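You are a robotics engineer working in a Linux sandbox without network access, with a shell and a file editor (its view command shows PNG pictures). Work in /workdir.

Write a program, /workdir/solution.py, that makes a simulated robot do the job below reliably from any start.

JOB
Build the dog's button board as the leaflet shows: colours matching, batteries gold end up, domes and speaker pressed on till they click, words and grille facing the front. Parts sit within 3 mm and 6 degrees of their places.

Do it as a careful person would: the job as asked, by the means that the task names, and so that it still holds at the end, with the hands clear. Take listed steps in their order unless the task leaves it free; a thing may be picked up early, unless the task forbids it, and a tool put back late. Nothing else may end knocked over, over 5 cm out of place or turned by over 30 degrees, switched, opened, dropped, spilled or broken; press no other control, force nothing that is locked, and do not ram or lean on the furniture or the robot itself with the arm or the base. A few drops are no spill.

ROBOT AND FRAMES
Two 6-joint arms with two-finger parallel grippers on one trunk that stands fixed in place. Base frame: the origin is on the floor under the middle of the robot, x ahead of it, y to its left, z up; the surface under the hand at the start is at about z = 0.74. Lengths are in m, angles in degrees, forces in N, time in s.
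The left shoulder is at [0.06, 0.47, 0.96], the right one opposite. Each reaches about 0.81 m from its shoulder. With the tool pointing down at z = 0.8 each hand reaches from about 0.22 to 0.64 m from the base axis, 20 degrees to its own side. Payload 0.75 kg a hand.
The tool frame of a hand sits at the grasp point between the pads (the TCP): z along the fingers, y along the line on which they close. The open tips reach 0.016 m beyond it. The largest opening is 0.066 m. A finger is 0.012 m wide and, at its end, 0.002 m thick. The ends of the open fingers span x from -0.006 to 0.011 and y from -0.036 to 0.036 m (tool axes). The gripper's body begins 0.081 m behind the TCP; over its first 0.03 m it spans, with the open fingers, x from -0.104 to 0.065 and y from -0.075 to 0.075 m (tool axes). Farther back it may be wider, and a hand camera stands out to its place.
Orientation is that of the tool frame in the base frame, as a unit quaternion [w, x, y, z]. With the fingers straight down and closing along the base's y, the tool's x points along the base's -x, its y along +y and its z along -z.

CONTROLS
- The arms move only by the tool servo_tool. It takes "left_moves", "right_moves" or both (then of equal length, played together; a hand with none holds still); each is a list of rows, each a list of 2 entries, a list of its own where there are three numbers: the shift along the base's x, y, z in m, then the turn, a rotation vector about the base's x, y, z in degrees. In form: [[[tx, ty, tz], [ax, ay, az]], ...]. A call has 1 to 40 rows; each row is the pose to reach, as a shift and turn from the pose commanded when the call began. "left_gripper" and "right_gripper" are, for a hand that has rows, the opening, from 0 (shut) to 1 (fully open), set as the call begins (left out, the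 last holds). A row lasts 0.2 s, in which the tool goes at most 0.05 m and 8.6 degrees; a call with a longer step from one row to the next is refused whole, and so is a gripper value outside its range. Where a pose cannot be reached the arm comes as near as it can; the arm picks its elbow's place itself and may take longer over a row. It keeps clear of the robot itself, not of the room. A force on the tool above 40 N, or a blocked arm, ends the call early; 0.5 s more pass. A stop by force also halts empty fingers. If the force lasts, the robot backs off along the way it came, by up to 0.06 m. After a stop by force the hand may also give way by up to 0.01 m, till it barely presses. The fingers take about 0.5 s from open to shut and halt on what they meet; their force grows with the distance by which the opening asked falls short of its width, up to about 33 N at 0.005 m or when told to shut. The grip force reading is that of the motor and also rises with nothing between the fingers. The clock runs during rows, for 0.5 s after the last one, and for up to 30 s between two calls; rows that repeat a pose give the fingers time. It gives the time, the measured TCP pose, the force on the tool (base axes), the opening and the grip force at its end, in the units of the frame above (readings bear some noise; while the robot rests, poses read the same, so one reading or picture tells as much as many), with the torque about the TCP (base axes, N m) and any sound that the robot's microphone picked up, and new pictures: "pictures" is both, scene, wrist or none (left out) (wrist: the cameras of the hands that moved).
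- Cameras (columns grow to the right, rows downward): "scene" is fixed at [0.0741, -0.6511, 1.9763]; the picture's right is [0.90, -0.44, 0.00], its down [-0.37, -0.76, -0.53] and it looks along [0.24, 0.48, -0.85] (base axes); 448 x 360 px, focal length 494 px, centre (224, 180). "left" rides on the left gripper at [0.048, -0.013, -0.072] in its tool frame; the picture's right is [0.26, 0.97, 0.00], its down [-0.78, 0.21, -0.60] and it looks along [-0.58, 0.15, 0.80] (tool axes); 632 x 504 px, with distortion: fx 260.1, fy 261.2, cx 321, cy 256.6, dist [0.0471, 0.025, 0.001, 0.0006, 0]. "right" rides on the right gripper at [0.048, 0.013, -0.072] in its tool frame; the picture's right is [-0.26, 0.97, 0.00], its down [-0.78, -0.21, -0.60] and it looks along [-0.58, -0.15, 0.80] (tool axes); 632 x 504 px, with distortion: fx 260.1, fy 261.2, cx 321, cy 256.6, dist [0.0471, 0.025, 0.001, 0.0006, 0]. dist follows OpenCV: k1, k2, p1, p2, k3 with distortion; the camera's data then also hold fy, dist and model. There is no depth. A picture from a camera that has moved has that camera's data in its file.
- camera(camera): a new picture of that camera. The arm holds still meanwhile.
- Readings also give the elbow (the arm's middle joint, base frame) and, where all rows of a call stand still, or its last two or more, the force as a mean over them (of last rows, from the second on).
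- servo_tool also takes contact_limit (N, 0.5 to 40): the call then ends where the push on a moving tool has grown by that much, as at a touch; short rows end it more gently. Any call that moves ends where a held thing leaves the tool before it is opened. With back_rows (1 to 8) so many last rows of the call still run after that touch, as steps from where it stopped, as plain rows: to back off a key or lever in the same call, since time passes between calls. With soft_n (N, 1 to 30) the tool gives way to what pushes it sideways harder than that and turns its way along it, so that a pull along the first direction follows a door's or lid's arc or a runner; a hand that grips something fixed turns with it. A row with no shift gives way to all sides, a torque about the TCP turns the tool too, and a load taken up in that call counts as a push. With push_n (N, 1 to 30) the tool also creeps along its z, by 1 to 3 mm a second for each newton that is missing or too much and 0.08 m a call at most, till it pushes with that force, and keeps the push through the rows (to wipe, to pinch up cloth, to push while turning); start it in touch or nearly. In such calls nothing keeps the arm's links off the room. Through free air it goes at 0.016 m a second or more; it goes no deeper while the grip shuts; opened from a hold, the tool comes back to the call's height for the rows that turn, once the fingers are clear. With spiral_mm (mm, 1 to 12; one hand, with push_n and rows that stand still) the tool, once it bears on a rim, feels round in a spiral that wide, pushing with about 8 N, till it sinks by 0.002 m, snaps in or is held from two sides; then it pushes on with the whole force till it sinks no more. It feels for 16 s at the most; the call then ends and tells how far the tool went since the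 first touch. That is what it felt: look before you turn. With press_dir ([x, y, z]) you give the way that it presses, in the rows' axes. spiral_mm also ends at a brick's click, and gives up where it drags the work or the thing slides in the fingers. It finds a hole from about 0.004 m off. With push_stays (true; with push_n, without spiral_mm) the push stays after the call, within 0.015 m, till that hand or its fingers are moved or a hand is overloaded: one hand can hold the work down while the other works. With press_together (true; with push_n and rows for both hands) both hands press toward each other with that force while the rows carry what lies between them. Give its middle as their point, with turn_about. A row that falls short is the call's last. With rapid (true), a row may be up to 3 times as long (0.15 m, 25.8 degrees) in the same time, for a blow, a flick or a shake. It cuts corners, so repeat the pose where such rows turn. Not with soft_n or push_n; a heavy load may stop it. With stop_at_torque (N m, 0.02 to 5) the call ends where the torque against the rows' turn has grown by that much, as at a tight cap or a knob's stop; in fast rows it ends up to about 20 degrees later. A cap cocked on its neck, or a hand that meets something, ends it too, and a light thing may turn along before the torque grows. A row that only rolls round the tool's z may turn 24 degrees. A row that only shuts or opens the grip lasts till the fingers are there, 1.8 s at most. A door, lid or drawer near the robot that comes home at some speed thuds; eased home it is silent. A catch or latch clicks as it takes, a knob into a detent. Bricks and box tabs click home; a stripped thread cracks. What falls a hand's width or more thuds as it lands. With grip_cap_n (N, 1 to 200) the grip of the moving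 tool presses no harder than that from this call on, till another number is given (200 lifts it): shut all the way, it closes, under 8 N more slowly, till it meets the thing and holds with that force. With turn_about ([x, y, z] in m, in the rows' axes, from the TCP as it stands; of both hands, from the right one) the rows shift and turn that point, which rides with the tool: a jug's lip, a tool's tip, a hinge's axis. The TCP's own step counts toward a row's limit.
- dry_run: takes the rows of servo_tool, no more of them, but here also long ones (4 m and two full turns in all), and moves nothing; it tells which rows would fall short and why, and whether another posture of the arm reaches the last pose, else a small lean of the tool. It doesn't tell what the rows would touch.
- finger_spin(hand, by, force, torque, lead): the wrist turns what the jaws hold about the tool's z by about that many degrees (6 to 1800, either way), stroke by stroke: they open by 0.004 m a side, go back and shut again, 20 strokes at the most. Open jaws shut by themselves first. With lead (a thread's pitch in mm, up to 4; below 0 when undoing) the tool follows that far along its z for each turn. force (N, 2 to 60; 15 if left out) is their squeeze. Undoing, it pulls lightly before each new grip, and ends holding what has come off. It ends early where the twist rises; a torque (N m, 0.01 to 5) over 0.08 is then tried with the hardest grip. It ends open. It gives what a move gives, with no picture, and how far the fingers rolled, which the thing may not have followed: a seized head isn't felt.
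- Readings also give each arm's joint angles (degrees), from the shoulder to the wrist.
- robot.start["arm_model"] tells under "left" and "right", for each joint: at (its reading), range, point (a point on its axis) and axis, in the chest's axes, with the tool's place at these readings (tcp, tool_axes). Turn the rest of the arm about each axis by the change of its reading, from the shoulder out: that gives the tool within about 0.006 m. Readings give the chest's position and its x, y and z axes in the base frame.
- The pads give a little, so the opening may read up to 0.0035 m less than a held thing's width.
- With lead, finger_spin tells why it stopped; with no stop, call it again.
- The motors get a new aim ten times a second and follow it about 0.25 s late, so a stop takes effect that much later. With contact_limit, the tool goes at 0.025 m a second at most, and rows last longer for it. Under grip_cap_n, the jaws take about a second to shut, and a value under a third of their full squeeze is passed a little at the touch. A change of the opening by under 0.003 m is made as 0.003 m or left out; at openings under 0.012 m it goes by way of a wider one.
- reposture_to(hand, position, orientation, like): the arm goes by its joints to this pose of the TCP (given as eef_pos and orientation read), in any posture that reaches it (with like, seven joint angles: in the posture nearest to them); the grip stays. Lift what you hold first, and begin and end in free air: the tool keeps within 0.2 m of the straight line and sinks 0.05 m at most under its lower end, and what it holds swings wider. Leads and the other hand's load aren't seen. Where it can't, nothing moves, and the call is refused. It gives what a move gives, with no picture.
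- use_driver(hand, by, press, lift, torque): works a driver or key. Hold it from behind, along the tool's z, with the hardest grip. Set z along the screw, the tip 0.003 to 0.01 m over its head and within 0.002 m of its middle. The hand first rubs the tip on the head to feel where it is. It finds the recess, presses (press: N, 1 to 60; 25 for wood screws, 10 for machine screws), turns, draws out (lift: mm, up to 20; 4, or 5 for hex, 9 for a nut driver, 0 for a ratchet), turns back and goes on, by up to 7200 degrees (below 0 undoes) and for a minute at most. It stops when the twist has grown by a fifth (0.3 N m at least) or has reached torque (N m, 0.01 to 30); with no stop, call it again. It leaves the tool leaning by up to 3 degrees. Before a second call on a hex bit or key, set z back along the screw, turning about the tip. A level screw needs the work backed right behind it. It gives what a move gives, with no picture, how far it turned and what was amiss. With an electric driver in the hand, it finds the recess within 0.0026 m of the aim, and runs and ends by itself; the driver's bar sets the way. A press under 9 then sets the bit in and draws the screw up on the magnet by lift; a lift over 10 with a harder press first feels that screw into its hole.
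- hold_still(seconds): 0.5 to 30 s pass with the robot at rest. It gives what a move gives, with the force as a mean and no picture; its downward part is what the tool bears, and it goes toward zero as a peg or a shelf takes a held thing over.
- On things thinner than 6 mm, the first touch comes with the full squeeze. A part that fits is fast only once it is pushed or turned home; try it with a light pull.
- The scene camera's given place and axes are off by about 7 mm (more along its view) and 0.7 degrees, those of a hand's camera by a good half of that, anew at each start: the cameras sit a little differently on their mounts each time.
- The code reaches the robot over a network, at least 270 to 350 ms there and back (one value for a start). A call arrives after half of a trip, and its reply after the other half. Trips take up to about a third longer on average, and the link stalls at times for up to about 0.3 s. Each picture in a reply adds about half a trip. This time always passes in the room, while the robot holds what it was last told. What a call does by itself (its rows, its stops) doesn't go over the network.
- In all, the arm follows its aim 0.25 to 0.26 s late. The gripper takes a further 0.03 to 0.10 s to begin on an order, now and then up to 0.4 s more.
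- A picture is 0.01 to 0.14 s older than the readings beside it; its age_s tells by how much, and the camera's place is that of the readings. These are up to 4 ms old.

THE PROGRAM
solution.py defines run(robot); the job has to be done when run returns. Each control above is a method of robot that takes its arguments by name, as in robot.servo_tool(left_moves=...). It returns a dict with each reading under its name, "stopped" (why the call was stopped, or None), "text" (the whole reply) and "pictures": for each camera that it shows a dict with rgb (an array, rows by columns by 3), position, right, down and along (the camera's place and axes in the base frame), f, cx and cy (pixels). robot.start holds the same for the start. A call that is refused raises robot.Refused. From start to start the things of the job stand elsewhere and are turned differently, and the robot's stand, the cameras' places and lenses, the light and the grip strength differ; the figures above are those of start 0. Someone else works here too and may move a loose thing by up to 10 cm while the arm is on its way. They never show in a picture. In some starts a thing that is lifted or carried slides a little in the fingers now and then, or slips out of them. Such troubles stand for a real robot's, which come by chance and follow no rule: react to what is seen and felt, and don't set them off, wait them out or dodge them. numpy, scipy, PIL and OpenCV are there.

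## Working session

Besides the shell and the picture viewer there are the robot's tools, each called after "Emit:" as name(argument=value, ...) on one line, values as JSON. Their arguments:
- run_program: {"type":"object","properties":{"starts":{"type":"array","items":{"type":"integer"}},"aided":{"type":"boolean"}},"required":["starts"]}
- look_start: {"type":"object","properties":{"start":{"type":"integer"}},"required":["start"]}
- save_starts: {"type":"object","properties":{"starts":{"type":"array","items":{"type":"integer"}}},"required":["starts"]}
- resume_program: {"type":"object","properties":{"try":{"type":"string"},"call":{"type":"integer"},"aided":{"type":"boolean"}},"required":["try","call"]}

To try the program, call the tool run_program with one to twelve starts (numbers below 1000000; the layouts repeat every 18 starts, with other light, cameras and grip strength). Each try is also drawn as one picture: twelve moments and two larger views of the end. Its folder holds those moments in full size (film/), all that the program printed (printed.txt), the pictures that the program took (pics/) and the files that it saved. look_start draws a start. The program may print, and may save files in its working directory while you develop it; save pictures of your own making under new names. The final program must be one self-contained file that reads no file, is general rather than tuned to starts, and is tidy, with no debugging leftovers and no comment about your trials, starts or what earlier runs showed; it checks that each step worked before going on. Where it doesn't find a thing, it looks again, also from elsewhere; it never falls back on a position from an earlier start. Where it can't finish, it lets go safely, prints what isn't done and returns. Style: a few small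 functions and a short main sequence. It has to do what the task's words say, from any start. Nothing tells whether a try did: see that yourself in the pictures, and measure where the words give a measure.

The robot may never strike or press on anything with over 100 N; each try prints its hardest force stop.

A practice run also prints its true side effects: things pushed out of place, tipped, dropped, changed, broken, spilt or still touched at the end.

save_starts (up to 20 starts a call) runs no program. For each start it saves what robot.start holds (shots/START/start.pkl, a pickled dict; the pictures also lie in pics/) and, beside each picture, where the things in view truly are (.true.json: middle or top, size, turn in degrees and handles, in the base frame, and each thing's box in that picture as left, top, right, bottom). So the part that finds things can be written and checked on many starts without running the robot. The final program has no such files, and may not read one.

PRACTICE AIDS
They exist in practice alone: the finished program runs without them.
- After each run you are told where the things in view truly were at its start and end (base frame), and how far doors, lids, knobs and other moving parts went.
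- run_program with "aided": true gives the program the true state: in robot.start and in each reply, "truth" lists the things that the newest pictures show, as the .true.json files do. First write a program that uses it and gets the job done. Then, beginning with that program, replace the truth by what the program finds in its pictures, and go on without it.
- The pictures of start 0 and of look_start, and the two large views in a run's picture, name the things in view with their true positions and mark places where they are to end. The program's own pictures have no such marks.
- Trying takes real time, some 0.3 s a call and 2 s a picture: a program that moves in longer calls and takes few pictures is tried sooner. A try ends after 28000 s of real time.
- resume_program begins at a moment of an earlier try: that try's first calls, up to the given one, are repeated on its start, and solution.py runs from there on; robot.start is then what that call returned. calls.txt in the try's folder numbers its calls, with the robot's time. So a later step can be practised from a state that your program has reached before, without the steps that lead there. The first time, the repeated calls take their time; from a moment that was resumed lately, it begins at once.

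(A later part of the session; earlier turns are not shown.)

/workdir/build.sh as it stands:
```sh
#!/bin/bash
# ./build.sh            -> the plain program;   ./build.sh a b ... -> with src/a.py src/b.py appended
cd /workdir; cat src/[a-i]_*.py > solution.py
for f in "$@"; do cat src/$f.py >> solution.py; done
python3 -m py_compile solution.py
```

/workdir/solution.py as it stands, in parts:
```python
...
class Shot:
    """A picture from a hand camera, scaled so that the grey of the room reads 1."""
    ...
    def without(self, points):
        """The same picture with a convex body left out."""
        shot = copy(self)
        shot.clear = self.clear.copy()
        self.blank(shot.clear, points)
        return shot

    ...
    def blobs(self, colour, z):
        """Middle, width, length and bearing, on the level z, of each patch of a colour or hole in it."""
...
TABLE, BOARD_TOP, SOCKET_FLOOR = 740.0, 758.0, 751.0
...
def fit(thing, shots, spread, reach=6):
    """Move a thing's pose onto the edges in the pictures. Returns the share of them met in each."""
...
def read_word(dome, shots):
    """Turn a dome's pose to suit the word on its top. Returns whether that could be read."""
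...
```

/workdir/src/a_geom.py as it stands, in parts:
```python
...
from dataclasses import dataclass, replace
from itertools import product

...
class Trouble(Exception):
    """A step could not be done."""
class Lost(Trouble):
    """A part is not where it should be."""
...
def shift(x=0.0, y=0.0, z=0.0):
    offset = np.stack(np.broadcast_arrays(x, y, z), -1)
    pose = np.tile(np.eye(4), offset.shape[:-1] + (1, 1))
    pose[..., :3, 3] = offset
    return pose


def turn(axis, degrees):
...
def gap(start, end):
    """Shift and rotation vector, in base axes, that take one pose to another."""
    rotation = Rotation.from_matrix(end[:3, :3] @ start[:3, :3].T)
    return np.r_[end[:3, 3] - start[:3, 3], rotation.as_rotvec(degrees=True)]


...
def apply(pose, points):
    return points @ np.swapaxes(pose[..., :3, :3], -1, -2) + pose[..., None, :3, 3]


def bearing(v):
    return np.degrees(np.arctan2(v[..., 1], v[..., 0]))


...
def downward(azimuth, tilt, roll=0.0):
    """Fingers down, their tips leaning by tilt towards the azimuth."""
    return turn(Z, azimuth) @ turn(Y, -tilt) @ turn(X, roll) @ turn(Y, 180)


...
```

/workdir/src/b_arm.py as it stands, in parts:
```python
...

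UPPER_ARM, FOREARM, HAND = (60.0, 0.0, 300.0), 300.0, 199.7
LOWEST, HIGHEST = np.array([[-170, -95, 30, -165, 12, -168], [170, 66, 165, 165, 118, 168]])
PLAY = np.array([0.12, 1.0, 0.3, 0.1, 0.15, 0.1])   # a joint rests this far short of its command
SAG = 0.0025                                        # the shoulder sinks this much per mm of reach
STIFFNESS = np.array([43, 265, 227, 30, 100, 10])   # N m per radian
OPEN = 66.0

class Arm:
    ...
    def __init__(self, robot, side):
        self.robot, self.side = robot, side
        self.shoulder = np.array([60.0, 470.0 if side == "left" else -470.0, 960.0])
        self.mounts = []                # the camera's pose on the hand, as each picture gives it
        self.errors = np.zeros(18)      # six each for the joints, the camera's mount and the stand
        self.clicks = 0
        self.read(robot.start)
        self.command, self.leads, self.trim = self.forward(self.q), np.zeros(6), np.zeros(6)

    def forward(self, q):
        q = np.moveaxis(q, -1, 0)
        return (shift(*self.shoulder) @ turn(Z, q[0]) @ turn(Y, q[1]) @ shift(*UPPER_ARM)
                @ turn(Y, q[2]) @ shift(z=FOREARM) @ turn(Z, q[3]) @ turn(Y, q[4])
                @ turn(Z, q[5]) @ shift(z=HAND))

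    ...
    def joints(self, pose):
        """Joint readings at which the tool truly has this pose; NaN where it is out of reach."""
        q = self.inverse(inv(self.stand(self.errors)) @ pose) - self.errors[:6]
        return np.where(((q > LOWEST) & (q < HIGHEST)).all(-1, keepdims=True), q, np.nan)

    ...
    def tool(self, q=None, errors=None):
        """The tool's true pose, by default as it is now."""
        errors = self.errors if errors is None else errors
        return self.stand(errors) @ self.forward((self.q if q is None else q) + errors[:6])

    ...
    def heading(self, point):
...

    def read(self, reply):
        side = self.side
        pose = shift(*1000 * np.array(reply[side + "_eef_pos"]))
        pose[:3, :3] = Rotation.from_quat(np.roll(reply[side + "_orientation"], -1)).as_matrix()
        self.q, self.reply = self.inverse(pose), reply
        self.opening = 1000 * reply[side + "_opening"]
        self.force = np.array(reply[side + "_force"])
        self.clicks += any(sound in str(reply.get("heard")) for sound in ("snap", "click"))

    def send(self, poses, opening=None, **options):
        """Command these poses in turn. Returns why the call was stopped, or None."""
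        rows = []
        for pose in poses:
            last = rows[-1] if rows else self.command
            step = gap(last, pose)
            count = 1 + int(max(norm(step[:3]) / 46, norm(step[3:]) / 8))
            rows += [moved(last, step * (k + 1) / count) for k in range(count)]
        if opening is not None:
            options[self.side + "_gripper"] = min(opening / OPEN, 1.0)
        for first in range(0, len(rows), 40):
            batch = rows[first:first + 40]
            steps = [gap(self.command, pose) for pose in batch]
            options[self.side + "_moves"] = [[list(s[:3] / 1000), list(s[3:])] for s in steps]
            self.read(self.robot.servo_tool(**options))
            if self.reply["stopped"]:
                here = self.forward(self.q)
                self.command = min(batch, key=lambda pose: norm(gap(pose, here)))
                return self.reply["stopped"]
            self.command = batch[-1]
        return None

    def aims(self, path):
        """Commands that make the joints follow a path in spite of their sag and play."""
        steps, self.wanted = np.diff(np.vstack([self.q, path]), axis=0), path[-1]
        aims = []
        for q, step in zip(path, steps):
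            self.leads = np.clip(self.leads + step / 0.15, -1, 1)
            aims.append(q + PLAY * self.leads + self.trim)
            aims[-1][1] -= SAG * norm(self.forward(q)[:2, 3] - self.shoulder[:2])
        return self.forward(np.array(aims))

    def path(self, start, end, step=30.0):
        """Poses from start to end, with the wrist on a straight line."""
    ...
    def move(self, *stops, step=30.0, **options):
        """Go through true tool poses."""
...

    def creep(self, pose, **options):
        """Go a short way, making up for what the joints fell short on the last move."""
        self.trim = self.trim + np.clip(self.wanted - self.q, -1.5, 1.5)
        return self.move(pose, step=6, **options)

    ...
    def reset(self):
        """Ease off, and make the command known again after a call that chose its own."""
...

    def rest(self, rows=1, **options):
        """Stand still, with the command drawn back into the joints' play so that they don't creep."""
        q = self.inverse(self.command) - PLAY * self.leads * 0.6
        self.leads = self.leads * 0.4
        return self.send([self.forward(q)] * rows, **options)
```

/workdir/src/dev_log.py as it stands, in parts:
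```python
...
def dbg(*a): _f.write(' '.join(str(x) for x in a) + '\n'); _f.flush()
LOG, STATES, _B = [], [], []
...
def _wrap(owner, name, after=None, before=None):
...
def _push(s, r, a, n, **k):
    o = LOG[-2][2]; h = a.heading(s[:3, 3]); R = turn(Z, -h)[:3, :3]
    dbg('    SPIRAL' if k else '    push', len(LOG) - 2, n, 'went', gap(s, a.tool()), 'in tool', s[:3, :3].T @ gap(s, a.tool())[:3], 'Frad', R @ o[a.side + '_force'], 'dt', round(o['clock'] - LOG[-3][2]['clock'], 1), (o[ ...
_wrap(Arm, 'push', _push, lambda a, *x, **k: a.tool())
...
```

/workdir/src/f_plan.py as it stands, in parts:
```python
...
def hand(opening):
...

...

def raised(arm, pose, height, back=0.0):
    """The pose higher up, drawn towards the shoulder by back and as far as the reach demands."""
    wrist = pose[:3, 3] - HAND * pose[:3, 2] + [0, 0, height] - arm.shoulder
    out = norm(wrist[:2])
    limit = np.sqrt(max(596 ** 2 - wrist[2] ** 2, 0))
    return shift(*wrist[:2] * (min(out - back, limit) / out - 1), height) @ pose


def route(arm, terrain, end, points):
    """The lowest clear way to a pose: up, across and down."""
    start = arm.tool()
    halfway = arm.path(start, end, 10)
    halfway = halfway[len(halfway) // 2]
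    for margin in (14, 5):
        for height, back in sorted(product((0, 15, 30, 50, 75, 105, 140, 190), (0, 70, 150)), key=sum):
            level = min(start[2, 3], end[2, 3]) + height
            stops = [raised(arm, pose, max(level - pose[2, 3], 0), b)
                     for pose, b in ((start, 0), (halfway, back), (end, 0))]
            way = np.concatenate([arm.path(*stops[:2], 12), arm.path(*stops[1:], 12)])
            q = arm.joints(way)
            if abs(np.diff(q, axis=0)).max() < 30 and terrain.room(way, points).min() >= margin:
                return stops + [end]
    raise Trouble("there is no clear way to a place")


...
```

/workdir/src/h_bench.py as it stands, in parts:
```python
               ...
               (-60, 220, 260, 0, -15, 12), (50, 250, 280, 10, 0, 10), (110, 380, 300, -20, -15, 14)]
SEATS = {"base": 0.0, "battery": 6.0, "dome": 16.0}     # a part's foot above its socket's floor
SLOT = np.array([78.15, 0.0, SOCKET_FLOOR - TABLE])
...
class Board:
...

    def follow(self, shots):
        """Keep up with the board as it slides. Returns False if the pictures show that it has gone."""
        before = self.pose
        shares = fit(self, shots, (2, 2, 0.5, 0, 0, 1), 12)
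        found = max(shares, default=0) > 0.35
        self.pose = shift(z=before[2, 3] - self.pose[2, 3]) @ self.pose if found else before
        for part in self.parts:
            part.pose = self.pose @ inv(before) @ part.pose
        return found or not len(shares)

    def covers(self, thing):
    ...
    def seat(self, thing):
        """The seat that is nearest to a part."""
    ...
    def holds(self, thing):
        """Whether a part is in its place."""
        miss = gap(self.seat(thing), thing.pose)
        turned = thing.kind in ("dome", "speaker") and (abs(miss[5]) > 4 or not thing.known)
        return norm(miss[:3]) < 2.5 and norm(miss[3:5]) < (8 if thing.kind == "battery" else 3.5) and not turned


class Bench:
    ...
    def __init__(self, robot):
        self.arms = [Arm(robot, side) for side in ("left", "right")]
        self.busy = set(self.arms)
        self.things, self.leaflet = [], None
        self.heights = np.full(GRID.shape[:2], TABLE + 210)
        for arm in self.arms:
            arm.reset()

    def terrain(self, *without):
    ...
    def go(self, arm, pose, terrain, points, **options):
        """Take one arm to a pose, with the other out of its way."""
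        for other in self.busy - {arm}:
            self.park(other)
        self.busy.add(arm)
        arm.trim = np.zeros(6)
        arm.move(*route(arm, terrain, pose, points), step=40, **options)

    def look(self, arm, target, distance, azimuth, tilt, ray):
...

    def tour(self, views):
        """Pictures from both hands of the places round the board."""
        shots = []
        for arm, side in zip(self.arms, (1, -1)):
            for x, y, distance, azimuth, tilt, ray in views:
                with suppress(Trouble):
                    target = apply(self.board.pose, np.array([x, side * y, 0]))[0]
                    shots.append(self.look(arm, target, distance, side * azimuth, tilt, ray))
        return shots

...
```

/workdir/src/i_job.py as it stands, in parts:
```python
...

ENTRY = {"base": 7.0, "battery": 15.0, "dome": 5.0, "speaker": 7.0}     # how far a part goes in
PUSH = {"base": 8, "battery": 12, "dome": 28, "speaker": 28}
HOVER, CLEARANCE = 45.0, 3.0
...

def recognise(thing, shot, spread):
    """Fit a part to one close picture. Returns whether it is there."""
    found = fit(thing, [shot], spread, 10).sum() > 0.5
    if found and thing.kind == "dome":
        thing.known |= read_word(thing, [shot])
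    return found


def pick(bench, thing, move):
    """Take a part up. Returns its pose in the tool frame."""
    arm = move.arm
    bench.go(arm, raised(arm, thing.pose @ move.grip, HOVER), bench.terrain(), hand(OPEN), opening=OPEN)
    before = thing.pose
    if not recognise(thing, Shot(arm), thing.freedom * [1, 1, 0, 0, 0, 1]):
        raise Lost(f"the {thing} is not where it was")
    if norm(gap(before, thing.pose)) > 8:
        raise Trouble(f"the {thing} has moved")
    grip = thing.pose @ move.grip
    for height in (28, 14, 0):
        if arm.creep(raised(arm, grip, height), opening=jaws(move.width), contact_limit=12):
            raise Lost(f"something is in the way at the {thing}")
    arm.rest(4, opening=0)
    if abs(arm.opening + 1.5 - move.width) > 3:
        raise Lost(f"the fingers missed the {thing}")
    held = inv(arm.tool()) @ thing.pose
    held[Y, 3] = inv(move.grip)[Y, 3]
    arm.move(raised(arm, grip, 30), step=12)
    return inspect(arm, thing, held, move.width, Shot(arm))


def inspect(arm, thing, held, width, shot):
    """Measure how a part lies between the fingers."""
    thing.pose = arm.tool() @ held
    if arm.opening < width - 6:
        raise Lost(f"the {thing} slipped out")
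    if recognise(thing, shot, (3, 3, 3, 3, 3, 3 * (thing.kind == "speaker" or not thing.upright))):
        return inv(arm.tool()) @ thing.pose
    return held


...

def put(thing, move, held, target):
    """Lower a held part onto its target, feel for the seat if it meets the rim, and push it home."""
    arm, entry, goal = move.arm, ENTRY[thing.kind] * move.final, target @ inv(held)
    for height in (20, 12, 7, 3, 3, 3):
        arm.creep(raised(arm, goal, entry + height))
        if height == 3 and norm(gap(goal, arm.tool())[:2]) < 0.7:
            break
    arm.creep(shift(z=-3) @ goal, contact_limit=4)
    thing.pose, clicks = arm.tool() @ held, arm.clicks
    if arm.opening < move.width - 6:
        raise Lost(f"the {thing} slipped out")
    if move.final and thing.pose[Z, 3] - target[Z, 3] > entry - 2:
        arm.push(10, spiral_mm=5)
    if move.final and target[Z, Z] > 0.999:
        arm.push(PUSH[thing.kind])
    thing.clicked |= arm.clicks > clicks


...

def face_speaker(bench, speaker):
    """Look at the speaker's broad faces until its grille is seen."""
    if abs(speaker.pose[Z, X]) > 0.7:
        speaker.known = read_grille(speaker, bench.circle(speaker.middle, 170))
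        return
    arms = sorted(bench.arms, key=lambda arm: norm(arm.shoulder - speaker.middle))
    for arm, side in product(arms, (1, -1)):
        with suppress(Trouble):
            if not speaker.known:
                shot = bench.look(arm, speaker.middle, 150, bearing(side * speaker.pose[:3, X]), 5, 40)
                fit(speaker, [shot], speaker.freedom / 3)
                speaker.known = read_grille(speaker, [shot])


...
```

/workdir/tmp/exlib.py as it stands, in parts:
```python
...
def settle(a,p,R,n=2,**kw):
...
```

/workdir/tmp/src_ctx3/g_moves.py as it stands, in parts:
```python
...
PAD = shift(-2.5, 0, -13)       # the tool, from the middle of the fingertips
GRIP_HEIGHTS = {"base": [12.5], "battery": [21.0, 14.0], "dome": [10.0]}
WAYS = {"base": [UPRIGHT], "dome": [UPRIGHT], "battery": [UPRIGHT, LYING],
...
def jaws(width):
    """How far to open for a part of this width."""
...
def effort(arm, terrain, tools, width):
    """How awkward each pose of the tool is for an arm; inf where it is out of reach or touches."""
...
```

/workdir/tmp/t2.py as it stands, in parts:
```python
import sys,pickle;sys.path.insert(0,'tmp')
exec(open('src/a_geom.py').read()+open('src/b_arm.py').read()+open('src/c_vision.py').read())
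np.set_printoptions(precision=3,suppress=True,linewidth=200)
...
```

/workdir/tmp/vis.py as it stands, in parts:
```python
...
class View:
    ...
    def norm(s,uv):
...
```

```bash
cd /workdir && cp -r src tmp/src_ctx4 && python3 - <<'E'
import re
def sub(f,a,b,c=1):
    s=open(f).read(); assert a in s,(f,a); open(f,'w').write(s.replace(a,b) if c==0 else s.replace(a,b,c))
B='src/b_arm.py'
sub(B,'STIFFNESS = np.array([43, 265, 227, 30, 100, 10])   # N m per radian\n','')
sub(B,'self.command, self.leads, self.trim = self.forward(self.q), np.zeros(6), np.zeros(6)','self.command, self.leads = self.forward(self.q), np.zeros(6)')
sub(B,'''        steps, self.wanted = np.diff(np.vstack([self.q, path]), axis=0), path[-1]
        aims = []
        for q, step in zip(path, steps):''','''        aims = []
        for q, step in zip(path, np.diff(np.vstack([self.q, path]), axis=0)):''')
sub(B,'q + PLAY * self.leads + self.trim','q + PLAY * self.leads')
s=open(B).read(); i=s.index('    def creep('); j=s.index('    def rest(')
s=s[:i]+'''    def settle(self, q):
        """Go a short way by the joints. That is steadier than the servo, and makes the command known."""
        pose = self.aims([q])[0]
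        quaternion = np.roll(Rotation.from_matrix(pose[:3, :3]).as_quat(), 1)
        self.call("reposture_to", hand=self.side, position=list(pose[:3, 3] / 1000),
                  orientation=list(quaternion), like=list(self.reply[self.side + "_joint angles"]))
        self.command = pose

    def creep(self, poses):
        """Go through poses that lie close together, making up for each miss on the next step."""
        trim = np.zeros(3)
        for pose in poses:
            q = self.joints(self.raised(shift(*trim) @ pose, 0))
            if np.isnan(q).any():
                raise Trouble("a place is out of reach")
            self.settle(q)
            trim += 0.7 * (pose - self.tool())[:3, 3]

    def push(self, newtons, **options):
        """Bear straight down, then ease off."""
        self.send([self.command] * 10, push_n=newtons, press_dir=[0, 0, -1], **options)
        self.settle(self.q)

'''+s[j:]
s=s.replace('self.read(self.robot.servo_tool(**options))','self.call("servo_tool", **options)')
s=s.replace('''    def send(self, poses''','''    def call(self, control, **arguments):
        try:
            self.read(getattr(self.robot, control)(**arguments))
        except self.robot.Refused as reason:
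            raise Trouble(f"a move was refused: {reason}") from reason

    def send(self, poses''')
s=s.replace('''    def read(self, reply):''','''    def raised(self, pose, height, back=0.0):
        """The pose higher up, drawn towards the shoulder by back and as far as the reach demands."""
        wrist = pose[:3, 3] - HAND * pose[:3, 2] + [0, 0, height] - self.shoulder
        out, limit = norm(wrist[:2]), np.sqrt(max(REACH ** 2 - wrist[2] ** 2, 0))
        return shift(*wrist[:2] * (min(out - back, limit) / out - 1), height) @ pose

    def read(self, reply):''')
s=s.replace('UPPER_ARM, FOREARM, HAND = (60.0, 0.0, 300.0), 300.0, 199.7','UPPER_ARM, FOREARM, HAND, REACH = (60.0, 0.0, 300.0), 300.0, 199.7, 596.5')
open(B,'w').write(s)
F='src/f_plan.py'
s=open(F).read(); i=s.index('def raised('); j=s.index('def route('); s=s[:i]+s[j:]
s=s.replace('raised(arm, ','arm.raised('); open(F,'w').write(s)
H='src/h_bench.py'
sub(H,'"battery": 6.0','"battery": 4.0')
sub(H,'            arm.reset()\n','            arm.settle(arm.q)\n')
sub(H,'        arm.trim = np.zeros(6)\n','')
sub(H,'''    def follow(self, shots):
        """Keep up with the board as it slides. Returns False if the pictures show that it has gone."""
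        before = self.pose
        shares = fit(self, shots, (2, 2, 0.5, 0, 0, 1), 12)
        found = max(shares, default=0) > 0.35
        self.pose = shift(z=before[2, 3] - self.pose[2, 3]) @ self.pose if found else before
        for part in self.parts:
            part.pose = self.pose @ inv(before) @ part.pose
        return found or not len(shares)
''','''    def spot(self, shots):
        """Rough poses that put at least four sockets under patches of their colours."""
        for shot in shots:
            patches = [(socket, middle) for colour, socket in self.sockets.items()
                       for middle, narrow, wide, _ in shot.blobs(colour, BOARD_TOP + 6) if 32 < narrow and wide < 85]
            for (a, at), (b, bt) in combinations(patches, 2):
                pose = shift(*at[:2], self.pose[Z, 3]) @ turn(Z, bearing(bt - at) - bearing(b - a)) @ shift(*-a[:2])
                if sum(norm((apply(pose, socket)[0] - middle)[:2]) < 12 for socket, middle in patches) >= 4:
                    yield pose

    def follow(self, shots):
        """Keep up with the board as it slides. Returns False if the pictures show that it has gone."""
        before, found = self.pose, False
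        for self.pose in chain([before], self.spot(shots)):
            shares = fit(self, shots, (3, 3, 0.5, 0, 0, 1.5), 12)
            if found := max(shares, default=0) > 0.45:
                break
        self.pose = shift(z=before[Z, 3] - self.pose[Z, 3]) @ self.pose if found else before
        for part in self.parts:
            part.pose = self.pose @ inv(before) @ part.pose
        return found or not len(shares)
''')
sub(H,'return norm(miss[:3]) < 2.5 and norm(miss[3:5]) < (8 if thing.kind == "battery" else 3.5) and not turned',
      'level = norm(miss[3:5]) < (8 if thing.kind == "battery" else 3.5)\n        return norm(miss[:2]) < 3.5 and miss[Z] < 3 and level and not turned')
sub(H,'''    def tour(self, views):''','''    def overlook(self, arm):
        """A picture of the whole board."""
        middle = self.board.pose[:3, 3]
        return self.look(arm, middle, 230, arm.heading(middle) / 2, 12, 10)

    def tour(self, views):''')
sub('src/a_geom.py','from itertools import product','from itertools import chain, combinations, product')
sub('src/g_moves.py','"battery": [21.0, 14.0]','"battery": [22.0, 14.0]')
J='src/i_job.py'
s=open(J).read().replace('raised(arm, ','arm.raised(').replace('"battery": 15.0','"battery": 17.0')
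s=s.replace('''def recognise(thing, shot, spread):
    """Fit a part to one close picture. Returns whether it is there."""
    found = fit(thing, [shot], spread, 10).sum() > 0.5
    if found and thing.kind == "dome":
        thing.known |= read_word(thing, [shot])''','''def recognise(thing, shots, spread):
    """Fit a part to close pictures. Returns whether it is there."""
    found = max(fit(thing, shots, spread, 10), default=0) > 0.5
    if found and thing.kind == "dome":
        thing.known |= read_word(thing, shots)''')
s=s.replace('recognise(thing, Shot(arm),','recognise(thing, [Shot(arm)],').replace('recognise(thing, shot, (3','recognise(thing, [shot], (3')
s=s.replace('''    for height in (28, 14, 0):
        if arm.creep(arm.raised(grip, height), opening=jaws(move.width), contact_limit=12):
            raise Lost(f"something is in the way at the {thing}")
    arm.rest(4, opening=0)
''','''    arm.move(arm.raised(grip, 30), opening=jaws(move.width))
    arm.creep([arm.raised(grip, height) for height in (22, 14, 7, 0)])
    if arm.tool()[Z, 3] > grip[Z, 3] + 5:
        raise Lost(f"something is in the way at the {thing}")
    arm.rest(4, opening=0)
''')
i=s.index('def put('); j=s.index('def face_speaker(')
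s=s[:i]+'''def approach(arm, pose):
    """Steps down to a pose on which no joint has to turn back, so that none rests in its play."""
    aside = turn(Z, arm.heading(pose[:3, 3]))[:3, Y] * np.sign(arm.leads[0])
    return [arm.raised(shift(*-aside * height / 6) @ pose, height, -height / 5) for height in (22, 16, 10, 5, 0)]


def put(thing, move, held, target):
    """Lower a held part onto its target, feel for the seat if it meets the rim, and push it home."""
    arm, entry, goal = move.arm, ENTRY[thing.kind] * move.final, target @ inv(held)
    arm.creep(approach(arm, shift(z=entry + 3) @ goal) + [shift(z=entry - 4) @ goal])
    thing.pose, clicks = arm.tool() @ held, arm.clicks
    if arm.opening < move.width - 6:
        raise Lost(f"the {thing} slipped out")
    if move.final and target[Z, Z] > 0.999:
        arm.push(6)
        if (arm.tool() @ held)[Z, 3] - target[Z, 3] > entry - 3.5:
            arm.push(10, spiral_mm=5)
        arm.push(PUSH[thing.kind])
    thing.clicked |= arm.clicks > clicks


def let_go(arm, opening):
    """Open the fingers and draw them up clear."""
    arm.settle(arm.q)
    arm.rest(3, opening=opening)
    arm.move(arm.raised(arm.tool(), HOVER), step=10)


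def verify(bench, thing, arm, pose, final):
    """Check with pictures that a part that was let go is at a pose, or find out how it differs."""
    arm.rest(2, opening=OPEN)
    shots, thing.pose = [Shot(arm)], pose
    if final:
        shots.append(bench.overlook(arm))
        bench.board.follow([shot.without(1.1 * (thing.solid - thing.middle) + thing.middle) for shot in shots])
        thing.pose = bench.board.seat(thing)
    seated = replace(thing, fitted=final)
    spread = (1, 1, 3, 3, 3, 2 * (thing.kind == "speaker")) if final else thing.freedom * [1, 1, 0, 0, 0, 1]
    if not recognise(seated, shots, spread):
        raise Lost(f"the {thing} is not where it was put")
    thing.pose, thing.known = seated.pose, seated.known


def press(bench, thing):
    """Press on the top of a part with shut fingertips."""
    azimuth, tilt = np.array(list(product(range(-90, 91, 10), range(0, 51, 5)))).T
    top = thing.middle + thing.middle - thing.pose[:3, 3]
    tools, terrain = shift(*top) @ downward(azimuth, tilt) @ shift(-2.5, 0, -16), bench.terrain(thing)
    costs = np.array([effort(arm, terrain, tools, 0) for arm in bench.arms])
    a, k = np.unravel_index(costs.argmin(), costs.shape)
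    arm = bench.arms[a]
    bench.go(arm, arm.raised(tools[k], 35), bench.terrain(), hand(OPEN), opening=0)
    clicks = arm.clicks
    arm.creep([arm.raised(tools[k], height) for height in (24, 16, 8, 0)])
    arm.push(30)
    thing.clicked |= arm.clicks > clicks
    arm.move(arm.raised(arm.tool(), HOVER - 12), step=10)
    verify(bench, thing, arm, thing.pose, True)


'''+s[j:]
open(J,'w').write(s)
D='src/dev_log.py'
s=open(D).read()
s=re.sub(r"_wrap\(Arm, 'creep'.*\n", '''_C = []
def _creep(s, r, a, poses):
    R = turn(Z, -a.heading(poses[-1][:3, 3]))[:3, :3]
    dbg('    creep', len(LOG) - 1, *[R @ gap(p, t)[:3] for p, t in zip(poses, _C[-len(poses):])], 'rot', gap(poses[-1], a.tool())[3:], 'Fz', a.force[2], 'open', round(a.opening, 1))
_wrap(Arm, 'settle', lambda s, r, a, q: _C.append(a.tool()))
_wrap(Arm, 'creep', _creep)
''', s)
s=s.replace("""'went', gap(s, a.tool()), 'in tool', s[:3, :3].T @ gap(s, a.tool())[:3], 'Frad', R @ o[a.side + '_force'],""","""'went', R @ gap(s, a.tool())[:3], gap(s, a.tool())[3:], 'z', a.tool()[2, 3].round(1), 'Fz', o[a.side + '_force'][2],""")
open(D,'w').write(s)
E
./build.sh dev_log; grep -n "reset\|raised(arm" solution.py
```

```text
1239:    arm.move(arm.raised(arm.tool(), HOVER), step=10)
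1270:    arm.move(arm.raised(arm.tool(), HOVER - 12), step=10)
```

Emit:
run_program(starts=[1,7], aided=true)

```text
start 1: the program ran to its end; ended at 1297 s after 766 calls; force stops 5, the hardest at 40 N; side effects: none; picture: runs/017_start1/film.png
truly, at the start (base frame, m): button board middle [0.499, 0.133, 0.749], turned -90.0 degrees; red button base middle [0.59, 0.305, 0.75], turned -83.0 degrees; short battery middle [0.343, 0.296, 0.753], turned 146.0 degrees; yellow button base middle [0.462, 0.328, 0.75], turned 111.0 degrees; short battery middle [0.308, 0.132, 0.753], turned 49.0 degrees; blue button base middle [0.588, 0.39, 0.75], turned 15.0 degrees; short battery middle [0.35, 0.351, 0.753], turned 110.0 degrees; green button base middle [0.489, 0.445, 0.75], turned 135.0 degrees; short battery middle [0.31, -0.016, 0.753], turned 26.0 degrees; orange button base middle [0.579, 0.48, 0.75], turned -161.0 degrees; short battery middle [0.329, -0.166, 0.753], turned 156.0 degrees; purple button base middle [0.379, 0.443, 0.75], turned -1.0 degrees; short battery middle [0.323, 0.093, 0.753], turned 145.0 degrees; red dome middle [0.431, -0.131, 0.751], turned -79.0 degrees; yellow dome middle [0.605, -0.167, 0.751], turned -88.0 degrees; blue dome middle [0.428, -0.047, 0.751], turned -88.0 degrees
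truly, at the end (base frame, m): button board middle [0.509, 0.134, 0.749], turned -91.0 degrees; red button base middle [0.528, 0.211, 0.761], turned -64.0 degrees; yellow button base middle [0.527, 0.133, 0.761], turned 88.0 degrees; blue button base middle [0.526, 0.055, 0.761], turned -11.0 degrees; green button base middle [0.45, 0.212, 0.761], turned 96.0 degrees; orange button base middle [0.449, 0.134, 0.761], turned -161.0 degrees; purple button base middle [0.448, 0.057, 0.761], turned -38.0 degrees; red dome middle [0.528, 0.211, 0.778], turned -92.0 degrees; yellow dome middle [0.527, 0.133, 0.778], turned -92.0 degrees; blue dome middle [0.526, 0.055, 0.778], turned -88.0 degrees; green dome middle [0.45, 0.212, 0.778], turned -88.0 degrees; orange dome middle [0.449, 0.134, 0.778], turned -88.0 degrees; purple dome middle [0.448, 0.057, 0.778], turned -88.0 degrees; little speaker middle [0.587, 0.133, 0.774], turned -91.0 degrees; forked post middle [0.475, 0.557, 0.796], turned -92.0 degrees; forked post middle [0.475, 0.617, 0.796], turned -84.0 degrees
a place is out of reach
a place is out of reach
a place is out of reach
a place is out of reach
fitted [6, 6, 6, 1] calls 767

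start 7: the program ran to its end; ended at 629 s after 328 calls; force stops 0; side effects: none; picture: runs/017_start7/film.png
truly, at the start (base frame, m): button board middle [0.52, 0.14, 0.749], turned -90.0 degrees; red button base middle [0.565, 0.33, 0.75], turned -47.0 degrees; short battery middle [0.347, 0.183, 0.757], turned -24.0 degrees; yellow button base middle [0.546, 0.431, 0.75], turned -88.0 degrees; short battery middle [0.391, 0.084, 0.753], turned -166.0 degrees; blue button base middle [0.703, 0.424, 0.75], turned -151.0 degrees; short battery middle [0.372, 0.322, 0.753], turned 6.0 degrees; green button base middle [0.357, 0.38, 0.75], turned -111.0 degrees; short battery middle [0.393, 0.153, 0.748], turned 87.0 degrees; orange button base middle [0.385, 0.48, 0.75], turned -173.0 degrees; short battery middle [0.321, 0.09, 0.753], turned 179.0 degrees; purple button base middle [0.456, 0.324, 0.75], turned -33.0 degrees; short battery middle [0.306, 0.014, 0.753], turned 6.0 degrees; red dome middle [0.424, -0.134, 0.751], turned -63.0 degrees; yellow dome middle [0.616, -0.143, 0.751], turned -133.0 degrees; blue dome middle [0.415, -0.053, 0.751], turned -89.0 degrees
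truly, at the end (base frame, m): button board middle [0.52, 0.136, 0.749], turned -90.0 degrees; red button base middle [0.537, 0.213, 0.761], turned -77.0 degrees; short battery middle [0.347, 0.183, 0.757], turned -24.0 degrees; yellow button base middle [0.538, 0.137, 0.761], turned -120.0 degrees; short battery middle [0.391, 0.084, 0.753], turned -166.0 degrees; blue button base middle [0.538, 0.059, 0.761], turned -161.0 degrees; short battery middle [0.372, 0.322, 0.753], turned 6.0 degrees; green button base middle [0.46, 0.214, 0.761], turned -131.0 degrees; short battery middle [0.534, 0.411, 0.748], turned -89.0 degrees; orange button base middle [0.46, 0.136, 0.761], turned 148.0 degrees; short battery middle [0.321, 0.09, 0.753], turned 179.0 degrees; purple button base middle [0.461, 0.058, 0.761], turned -56.0 degrees; short battery middle [0.306, 0.014, 0.753], turned 6.0 degrees; red dome middle [0.424, -0.134, 0.751], turned -63.0 degrees; blue dome middle [0.415, -0.053, 0.751], turned -89.0 degrees; green dome middle [0.513, -0.134, 0.751], turned -52.0 degrees
a place is out of reach
a place is out of reach
a place is out of reach
a place is out of reach
a place is out of reach
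a place is out of reach
a place is out of reach
Not done: a place is out of reach
fitted [6, 0, 0, 0] calls 329
```

```bash
cd /workdir && cut -c1-230 runs/017_start1/dbg.txt | grep -v "fit \|word" | head -150
```

```text
  update 74 34 [6, 6, 6, 1] [] cpu 38
## 74 orange base left (584,478) az-40 t-15 J3 55 -> (445,131) az-40 t-15 J3 54 FINAL 2.0 lean 0.0 cpu 42
    creep 82 [-0.7  0.3 -0.2] [-1.1  0.2 -1.4] [-1.  -0.1  0.2] [-0.6 -0.3 -0.8] rot [-0.1  0.4  0.1] Fz 3.1 open 66.0
    creep 93 [-4.  -0.3 -2.3] [-1.4  0.8 -0.8] [1.  1.1 0. ] [ 1.6 -0.4 -0.2] [ 1.3 -0.3  1.3] [ 0.1 -0.5  2.3] rot [ 0.2  0.3 -0. ] Fz 2.2 open 52.4
    push 94 6 went [-0.1  0.1 -5.3] [-0.  -0.1 -0. ] z 774.5 Fz 8.9 dt 2.9 
    push 96 8 went [-0.1  0.1 -0. ] [-0.  0. -0.] z 774.5 Fz 11.3 dt 2.9 
    verify 104 [-0.7 -0.2  1.2 -0.8 -0.7 -0. ] true [438. 133. 761.] [-161.0] board [499. 133. 749.] [-90.0]
   => fitted True clicked False
## 104 blue base left (588,392) az-10 t15 J3 87 -> (518,57) az-40 t15 J3 54 FINAL 1.9 lean 0.0 cpu 43
    creep 111 [-1.  -0.1  0.5] [-1.5 -0.1 -0.9] [-1.7 -0.2 -1.6] [-0.7  0.1 -0.5] rot [-0.1  0.5 -0.2] Fz 3.3 open 66.0
    creep 122 [-2.5 -0.9 -1.6] [-0.4  0.5 -0.2] [-0.5  1.6 -1.7] [ 1.  -0.5  1.1] [-0.5  0.  -1.1] [ 1.5 -0.6  4. ] rot [ 0.1 -0.1  0.1] Fz 3.2 open 52.7
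    push 123 6 went [-0.2  0.3 -6.6] [-0.1  0.1 -0. ] z 776.6 Fz 9.6 dt 2.9 
    push 125 8 went [ 0.3 -0.1 -0.1] [ 0. -0.  0.] z 776.5 Fz 11.9 dt 2.9 
    verify 133 [-0.4 -0.1  0.9  0.5  1.3 -0. ] true [517.  54. 761.] [-14.0] board [499. 133. 749.] [-90.0]
   => fitted True clicked False
## 133 red base left (592,305) az-50 t0 J3 58 -> (521,211) az-30 t0 J3 70 FINAL 1.8 lean 0.0 cpu 44
    creep 140 [-2.7  1.1 -1.1] [-0.8  0.1 -1. ] [-0.2 -0.7  0.1] [ 0.2 -1.   0.4] rot [ 0.3  0.6 -0.1] Fz 2.6 open 65.7
    creep 151 [-2.5 -1.3 -2.1] [-1.4  0.5 -0.5] [1.2 1.5 1.2] [0.4 0.2 0.6] [ 0.1  0.3 -0.2] [-0.8 -0.2 -0.1] rot [ 0.1  0.3 -0.3] Fz 2.9 open 51.8
    push 152 6 went [ 1.2  0.1 -1.9] [-0.  -0.1 -0.1] z 777.1 Fz 8.4 dt 2.9 
    push 154 8 went [ 0.4 -0.  -0.1] [-0.2 -0.2 -0. ] z 777.0 Fz 11.0 dt 2.9 
    verify 162 [ 0.3 -0.6  0.6  0.3 -0.4  0. ] true [517. 210. 761.] [-64.0] board [499. 133. 749.] [-90.0]
   => fitted True clicked False
## 162 green base left (492,446) az0 t0 J3 101 -> (442,211) az-40 t0 J3 92 FINAL 1.7 lean 0.0 cpu 44
    creep 169 [-1.7 -0.  -1. ] [-2.1 -0.6 -1.4] [-1.3  0.2 -0.5] [-0.4  0.4  0.2] rot [ 0.   0.6 -0.1] Fz 3.2 open 66.0
    creep 180 [-4.3 -0.1 -2.4] [-0.5  1.2 -0.8] [ 2.5 -0.1  1.8] [-0.  -0.7  0.1] [ 0.3 -0.3 -0.1] [0.1 0.2 2.2] rot [ 0.1  0.1 -0.2] Fz 6.0 open 52.7
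    push 181 6 went [-0.1  0.3 -1.2] [-0. -0.  0.] z 779.6 Fz 7.1 dt 2.8 
    SPIRAL 183 10 went [-1.2 -0.  -3.8] [-0.6 -0.9  0.4] z 775.7 Fz 4.7 dt 14.3 ): it sank and bears again, or is held from two side
    push 185 8 went [ 0.1 -0.1  0. ] [-0.   0.  -0.1] z 775.7 Fz 10.1 dt 2.9 
    verify 193 [-0.8  0.3  1.1  0.2 -0.3 -0. ] true [438. 211. 761.] [95.0] board [499. 133. 749.] [-90.0]
   => fitted True clicked False
## 193 purple base left (382,443) az-10 t0 J3 127 -> (443,54) az-50 t0 J3 54 FINAL 1.7 lean 0.0 cpu 45
    creep 200 [-3.3  0.4 -2.1] [-1.5  0.4 -0.4] [-0.3 -0.1  0.1] [ 0.1 -0.3  0.2] rot [ 0.1  0.5 -0.1] Fz 2.9 open 65.7
    creep 211 [-1.9 -0.4 -2. ] [ 0.4  0.7 -0.7] [-1.4  1.  -2.6] [-0.8 -1.2  0.9] [ 3.1 -0.4  5.4] [ 0.3 -0.6  3.2] rot [ 0.   0.1 -0.1] Fz 8.3 open 52.1
    push 212 6 went [-2.1  0.6 -3.3] [ 0.2  0.2 -0. ] z 778.7 Fz 7.7 dt 2.9 
    push 214 8 went [ 1.5  0.2 -3. ] [-0.4 -0.2 -0. ] z 775.7 Fz 11.7 dt 2.9 
    verify 222 [ 0.  -0.4  0.6 -1.  -0.6 -0. ] true [439.  55. 761.] [-40.0] board [499. 133. 749.] [-90.0]
   => fitted True clicked False
## 222 yellow base left (466,328) az-20 t0 J3 101 -> (521,133) az-40 t0 J3 51 FINAL 1.7 lean 0.0 cpu 46
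    creep 229 [-1.7 -0.2 -1.2] [0.5 0.2 1.1] [-0.3  0.3 -0.6] [-0.4  0.5 -0.5] rot [ 0.1  0.3 -0.1] Fz 2.3 open 66.0
    creep 240 [-2.5 -0.5 -2.3] [-0.7  0.4 -0.8] [0.7 1.4 1. ] [ 1.6 -0.6  3.4] [-1.  -0.2 -2. ] [-0.6 -0.5  1.5] rot [ 0.3  0.3 -0.1] Fz 2.1 open 52.7
    push 241 6 went [ 0.7  0.2 -3.8] [-0.1 -0.1 -0.1] z 775.7 Fz 7.8 dt 2.9 
    push 243 8 went [ 0.1  0.1 -0.4] [-0.1  0.   0.1] z 775.3 Fz 10.1 dt 2.8 
    verify 251 [-0.1 -0.   0.3  1.7  1.6  0. ] true [517. 132. 761.] [91.0] board [499. 133. 749.] [-90.0]
   => fitted True clicked False
## 251 gold battery right (332,-167) az50 t20 J3 123 -> (440,55) az50 t20 J3 45 FINAL 2.3 lean 0.0 cpu 49
    creep 259 [-2.   0.5 -1.8] [-1.9  0.4 -0.5] [-0.9  0.1 -0.7] [ 0.1 -0.5 -0.1] rot [-0.4  0.3 -0. ] Fz 1.8 open 30.1
    creep 270 [-1.7 -0.7 -1.2] [-0.4 -0.1 -0.5] [-0.4 -0.7 -0.4] [ 0.4 -0.1  1.5] [-0.3  0.8 -1.2] [-0.6  0.8 -1.3] rot [-0.4  0.4  0.2] Fz 1.2 open 14.3
    push 271 6 went [  2.2  -0.4 -10. ] [ 0.5 -0.5  0.2] z 790.9 Fz 10.7 dt 2.8 
    push 273 12 went [ 0.4 -0.2 -0.1] [ 0.1 -0.2 -0. ] z 790.8 Fz 17.0 dt 2.9 
    verify 281 [-0.4 -0.2  0.1 -1.6  2.7  0. ] true [440.  55. 768.] [156.0] board [499. 133. 749.] [-90.0]
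   => fitted True clicked False
## 281 gold battery left (315,-16) az-10 t0 J3 62 -> (521,211) az-30 t0 J3 70 FINAL 1.8 lean 0.0 cpu 52
    creep 289 [-1.4  0.6 -0.3] [-1.9 -0.1 -0.6] [-0.6 -0.8 -0.8] [-0.2 -0.8 -0.2] rot [ 0.5  0.2 -0.1] Fz 1.8 open 29.8
    creep 300 [-3.8 -0.  -1.9] [-1.5 -1.1 -1.1] [1.3 1.  0.5] [1.6 0.4 0.3] [ 0.3 -0.4  0.1] [-1.7 -0.7 -0.2] rot [ 0.2  0.6 -0. ] Fz 2.3 open 13.9
    push 301 6 went [  3.3   0.8 -13.9] [-0.3 -0.6  0.1] z 788.4 Fz 10.6 dt 2.8 
    push 303 12 went [ 0.3  0.1 -0.1] [-0.1  0.  -0. ] z 788.3 Fz 15.4 dt 2.9 
    verify 311 [ 0.1 -0.9  0.2 -1.1  2.7  0. ] true [518. 210. 768.] [6.0] board [499. 133. 749.] [-90.0]
   => fitted True clicked False
## 311 gold battery left (327,92) az-60 t0 J3 92 -> (443,133) az-40 t0 J3 77 FINAL 1.7 lean 0.0 cpu 54
    creep 318 [-1.6  0.4 -0.6] [-1.5  0.1 -1.1] [ 0.1 -0.6 -0.4] [ 0.9 -0.7  1.2] rot [0.  0.  0.1] Fz 3.0 open 30.1
    creep 329 [-3.3  0.3 -1.8] [-1.  -0.9 -0.7] [ 4.  -0.2  3.2] [-1.2  0.4 -1.5] [-0.5  0.2  0.1] [-1.3  0.  -0.4] rot [ 0.4  0.4 -0. ] Fz 2.3 open 13.9
    push 330 6 went [  2.8   0.3 -12.8] [-0.3 -0.5 -0.2] z 790.4 Fz 11.0 dt 2.9 
    push 332 12 went [ 0.2  0.3 -0.2] [-0.1  0.   0.1] z 790.2 Fz 17.1 dt 2.9 
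    verify 340 [ 1.4 -0.7 -1.3 -0.  -0.1  0. ] true [440. 132. 768.] [165.0] board [499. 133. 749.] [-90.0]
   => fitted True clicked False
## 340 gold battery left (312,131) az-50 t0 J3 103 -> (521,133) az-40 t0 J3 50 FINAL 1.7 lean 0.0 cpu 55
    creep 347 [-1.7 -0.3 -1.3] [-2.  -0.3 -0.9] [-1.1 -0.1 -0.6] [-0.2  0.   0.5] rot [ 0.6  0.3 -0.1] Fz 2.3 open 30.1
    creep 358 [-3.7  0.7 -1.1] [ 1.2 -0.8 -0.5] [-0.3 -0.3 -2.8] [ 0.1 -0.6  0. ] [ 0.6 -0.5  1.5] [0.7 0.8 2.5] rot [-0.1 -0.1  0.2] Fz 6.0 open 13.9
    push 359 6 went [ 0.2  0.1 -0.3] [-0.  0. -0.] z 805.6 Fz 8.6 dt 2.9 
    SPIRAL 361 10 went [-7.1 -1.7 -7.8] [-0.1  0.   0.1] z 797.8 Fz 4.5 dt 10.7 ): it sank and bears again, or is held from two side
    push 363 12 went [ 1.1 -0.  -0.7] [-0.2 -0.3 -0. ] z 797.1 Fz 11.9 dt 2.8 
    verify 371 [-1.3  0.2 -0.2  1.6  1.5 -0. ] true [517. 132. 768.] [58.0] board [499. 133. 749.] [-90.0]
   => fitted True clicked False
## 371 gold battery left (354,351) az-20 t0 J3 129 -> (444,211) az-30 t0 J3 92 FINAL 1.7 lean 0.0 cpu 56
    creep 378 [-2.  -0.5 -1.6] [-2.1  0.3 -1.2] [-0.8  0.4  0.2] [-0.4  0.3  0.2] rot [ 0.3  0.8 -0.1] Fz 3.2 open 30.1
    creep 389 [-3.8  0.2 -2.1] [-0.9  1.1 -0.7] [ 2.2 -0.1  1.4] [ 0.7 -0.5  0.1] [-0.8 -0.3  0.3] [ 0.4 -1.  -0.5] rot [0.2 0.  0.1] Fz 2.6 open 13.9
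    push 390 6 went [  1.6   0.7 -12.5] [-0.3 -0.1 -0. ] z 789.5 Fz 12.9 dt 2.9 
    push 392 12 went [ 0.1  0.2 -0.4] [-0.  -0.1 -0. ] z 789.0 Fz 15.0 dt 2.9 
    verify 400 [-0.5 -0.3  0.2  0.2  1.9  0. ] true [440. 210. 768.] [98.0] board [500. 133. 749.] [-90.0]
   => fitted True clicked False
## 400 gold battery left (344,297) az-30 t15 J3 137 -> (520,57) az-40 t15 J3 53 FINAL 1.9 lean 0.0 cpu 57
    creep 407 [-3.9 -0.1 -1.7] [-1.3 -0.1 -1.2] [0.6 0.2 0.6] [1.5 0.4 0.8] rot [ 0.3  0.4 -0.1] Fz 3.6 open 30.1
    creep 418 [-2.1 -0.4  0.3] [-0.1  0.5  0.1] [0.5 1.  0.2] [-0.4  0.4 -1.2] [ 0.4 -0.7  1.4] [ 0.5 -0.5  2. ] rot [ 0.  -0.2 -0. ] Fz 4.4 open 13.9
    push 419 6 went [ -1.2   0.2 -15.1] [0.1 0.1 0. ] z 790.3 Fz 2.1 dt 2.9 
    push 421 12 went [ 1.7 -0.1 -1.1] [-0.3 -0.4  0.1] z 789.2 Fz 14.8 dt 2.9 
    verify 429 [-1.5  1.2 -0.7  1.   2.6  0. ] true [517.  55. 768.] [135.0] board [500. 133. 749.] [-90.0]
   => fitted True clicked False
## 429 yellow dome right (607,-165) az30 t15 J3 48 -> (345,-143) az50 t15 J3 113 stage 9.8 lean 0.0 cpu 60
    creep 437 [-1.6  0.5 -1.9] [-1.4  0.2  0. ] [ 1.2 -0.5  0.1] [-0.2 -0.8  0.1] rot [-0.1  0.3 -0.1] Fz 1.7 open 66.0
    creep 448 [-2.9  0.4 -2.5] [-1.9 -0.7 -0.6] [ 0.  -0.6  0.1] [3.2 0.  1.2] [-1.5 -0.1 -0.7] [1.4 0.6 3.8] rot [-0.1  0.1 -0.1] Fz 9.0 open 52.1
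    verify 453 [0.6 2.3 0.  0.  0.  0. ] true [ 343. -141.  751.] [-71.0] board [500. 133. 749.] [-90.0]
   => fitted False clicked False
## 453 yellow dome left (347,-131) az90 t-30 J3 47 -> (523,142) az70 t-30 J3 62 FINAL 4.7 lean 0.0 cpu 62
    creep 461 [0.2 0.4 3. ] [-1.1  0.3 -0.7] [-0.8  0.  -1.3] [-1.  -0.5 -1.3] rot [0.3 0.  0. ] Fz 3.4 open 65.7
    creep 472 [-2.6  1.1 -1.4] [-0.5 -0.3 -0.8] [ 1.  -0.9  0.9] [ 0.  -0.7  0.6] [0.1 0.6 0.4] [0.2 0.6 1.3] rot [ 0.1  0.1 -0.2] Fz 4.9 open 53.0
    push 473 6 went [ 0.9 -0.4 -0.9] [-0.6 -0.2  0.1] z 786.2 Fz 8.9 dt 2.9 
      heard 475 snap
    SPIRAL 475 10 went [-0.7  0.5 -1.3] [-0.5 -0.1 -0.1] z 784.9 Fz 2.7 dt 4.6 ): it sank and bears again, or is held from two side
    push 477 28 went [ 0.1 -0.3 -2.9] [-1.2  0.3 -0.1] z 782.0 Fz 5.2 dt 3.0 ): the force on the tool passed its limit at 40 N (t
    verify 485 [-0.2 -0.3  1.2 -1.8  1.5 -1.5] true [518. 132. 778.] [-92.0] board [500. 132. 749.] [-90.0]
   => fitted True clicked True
## 485 green dome right (525,-131) az35 t5 J3 57 -> (347,-141) az50 t5 J3 104 stage 9.3 lean 0.0 cpu 64
    creep 493 [-2.3  0.2 -1.8] [-1.1  0.4 -1. ] [0.2 0.5 0. ] [ 0.4 -0.4 -0.1] rot [-0.4  0.6  0.1] Fz 1.6 open 66.0
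    creep 504 [-4.   0.9 -2.1] [-1.  -0.8 -0.9] [ 1.7 -0.2  1. ] [-0.3  0.2 -1.4] [-1.  -0.4 -0.8] [ 1.4 -0.   3.8] rot [-0.3  0.4 -0.1] Fz 7.5 open 52.7
    verify 509 [0.7 1.5 0.  0.  0.  0. ] 
   => fitted False clicked False
## 509 green dome left (347,-132) az90 t-30 J3 47 -> (449,217) az40 t-30 J3 80 FINAL 4.6 lean 0.0 cpu 66
    creep 517 [-2.5 -0.4 -0.2] [-0.7 -0.3  0.7] [ 0.7 -0.2  0.3] [1.3 0.4 1.8] rot [ 0.1 -0.2 -0.1] Fz 3.1 open 65.7
    creep 528 [-1.9 -0.1 -3.2] [-1.4 -0.4  0.2] [-0.3 -0.4  0.1] [2.  0.7 0.8] [0.2 0.3 0.4] [-1.1 -0.1 -0.1] rot [ 0.2  0.3 -0.2] Fz 1.8 open 52.7
    push 529 6 went [-0.2 -1.4 -4.3] [-0.5  0.2  0.1] z 787.8 Fz 8.8 dt 2.8 
      heard 531 snap
    push 531 28 went [ 0.2 -0.5 -4.2] [-0.8  0.3 -0.2] z 783.6 Fz 31.0 dt 2.9 
    verify 539 [-0.4 -0.3 -0.2 -1.   1.6  2. ] 
   => fitted True clicked True
## 539 red dome right (437,-128) az41 t0 J3 77 -> (368,-142) az80 t0 J3 95 stage 9.1 lean 0.0 cpu 68
    creep 547 [-1.8  0.4 -1.3] [-1.7  0.3 -1.1] [-0.9 -0.  -0.6] [ 0.5 -0.4  0.3] rot [-0.2  0.4  0.2] Fz 2.2 open 65.7
    creep 558 [-3.4  1.4 -2.8] [-1.4 -0.2 -1.1] [ 1.7 -1.1  2. ] [-0.  -1.5 -0.4] [ 0.2  0.3 -0.8] [-0.8  0.4  3.5] rot [-0.3  0.4 -0. ] Fz 9.5 open 52.4
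    verify 563 [-1.   0.1  0.   0.   0.   0. ] true [ 363. -145.  751.] [-41.0] board [500. 132. 749.] [-90.0]
   => fitted False clicked False
## 563 red dome left (366,-135) az100 t-30 J3 43 -> (526,218) az50 t-30 J3 58 FINAL 4.3 lean 0.0 cpu 68
!! 570 a place is out of reach
## 573 red dome left (365,-135) az100 t-30 J3 43 -> (526,218) az50 t-30 J3 58 FINAL 4.3 lean 0.0 cpu 69
!! 579 a place is out of reach
## 582 red dome left (365,-136) az100 t-30 J3 43 -> (526,218) az50 t-30 J3 58 FINAL 4.3 lean 0.0 cpu 69
!! 588 a place is out of reach
## 591 red dome left (365,-136) az100 t-30 J3 43 -> (526,218) az50 t-30 J3 58 FINAL 4.3 lean 0.0 cpu 69
    creep 598 [-0.6  0.4  0.7] [-1.6  0.4 -1.1] [0.2 0.  0.6] [-0.1  0.1 -0.5] rot [0.6 0.3 0.2] Fz 3.8 open 65.7
    creep 609 [-2.4  1.3 -2.5] [-1.9 -0.7  0.1] [ 0.4 -1.9 -0.7] [2.8 0.7 2.2] [-0.9  0.2 -1.9] [0.8 0.6 2.3] rot [ 0.1 -0.1  0.2] Fz 2.2 open 52.7
    push 610 6 went [ 0.5 -0.1 -2.9] [-0.3  0.1 -0.3] z 787.0 Fz 9.2 dt 2.8 
      heard 612 snap
    push 612 28 went [-0.9 -0.1 -2.4] [-0.5  0.6  0.1] z 784.6 Fz 6.1 dt 2.4 : the force on the tool passed its limit at 40 N (th
    verify 620 [-0.2 -0.2 -0.1 -1.2  0.4 -1. ] true [519. 210. 778.] [-91.0] board [500. 132. 749.] [-90.0]
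   => fitted True clicked True
## 620 orange dome left (513,-42) az-45 t30 J3 43 -> (439,136) az-30 t30 J3 107 FINAL 3.7 lean 0.0 cpu 70
!! 626 a place is out of reach
## 629 orange dome left (512,-42) az-45 t30 J3 43 -> (439,136) az-30 t30 J3 107 FINAL 3.7 lean 0.0 cpu 70
    creep 636 [-1.1 -0.4  1.5] [-1.3 -0.3 -0.9] [-0.2  0.4 -0.7] [-0.   0.2  0.4] rot [ 0.4  0.4 -0.1] Fz 3.5 open 65.7
    creep 647 [-4.   0.4 -1.9] [-1.2 -1.3 -0.6] [1.3 0.1 0.5] [3.  0.3 2. ] [-0.3  0.8 -0.5] [-1.2  0.4  0.4] rot [0.2 0.1 0.5] Fz 3.3 open 52.4
    push 648 6 went [ 1.4 -0.4 -0.7] [-0.2 -0.1 -0.5] z 791.0 Fz 9.3 dt 2.8 
      heard 650 snap
    push 650 28 went [ 6.   0.9 -7.9] [-1.3 -1.6  0. ] z 783.1 Fz 28.0 dt 3.0 
    verify 658 [-0.2 -0.3  0.9  1.3  1.3  4. ] 
   => fitted True clicked True
## 658 blue dome left (432,-43) az-98 t25 J3 49 -> (521,59) az-100 t25 J3 47 FINAL 3.2 lean 0.0 cpu 71
    creep 665 [ 1.4 -0.6  4.5] [-1.6  0.2 -2.3] [-2.1  0.2 -2.5] [-0.9  0.6 -0.6] rot [ 0.3  0.2 -0.2] Fz 3.7 open 66.0
    creep 676 [-2.4 -0.3 -1.4] [-0.6 -1.1 -0.3] [1.  0.8 0.8] [-0.1  1.  -0.6] [-0.5  0.1 -0.8] [1.1 0.2 1.7] rot [ 0.3  0.3 -0.1] Fz 1.0 open 52.1
    push 677 6 went [ 2.4 -0.6 -2.9] [-0.9 -0.1  0.4] z 789.6 Fz 9.9 dt 2.9 
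      heard 679 snap
    push 679 28 went [ 2.7 -0.  -0.8] [-1.4  0.1  0.3] z 788.8 Fz 7.3 dt 2.9 ): the force on the tool passed its limit at 40 N (t
    verify 687 [ 0.3 -0.5  0.2  0.4  0.1  0. ] true [521.  51. 778.] [-87.0] board [503. 130. 749.] [-90.0]
```

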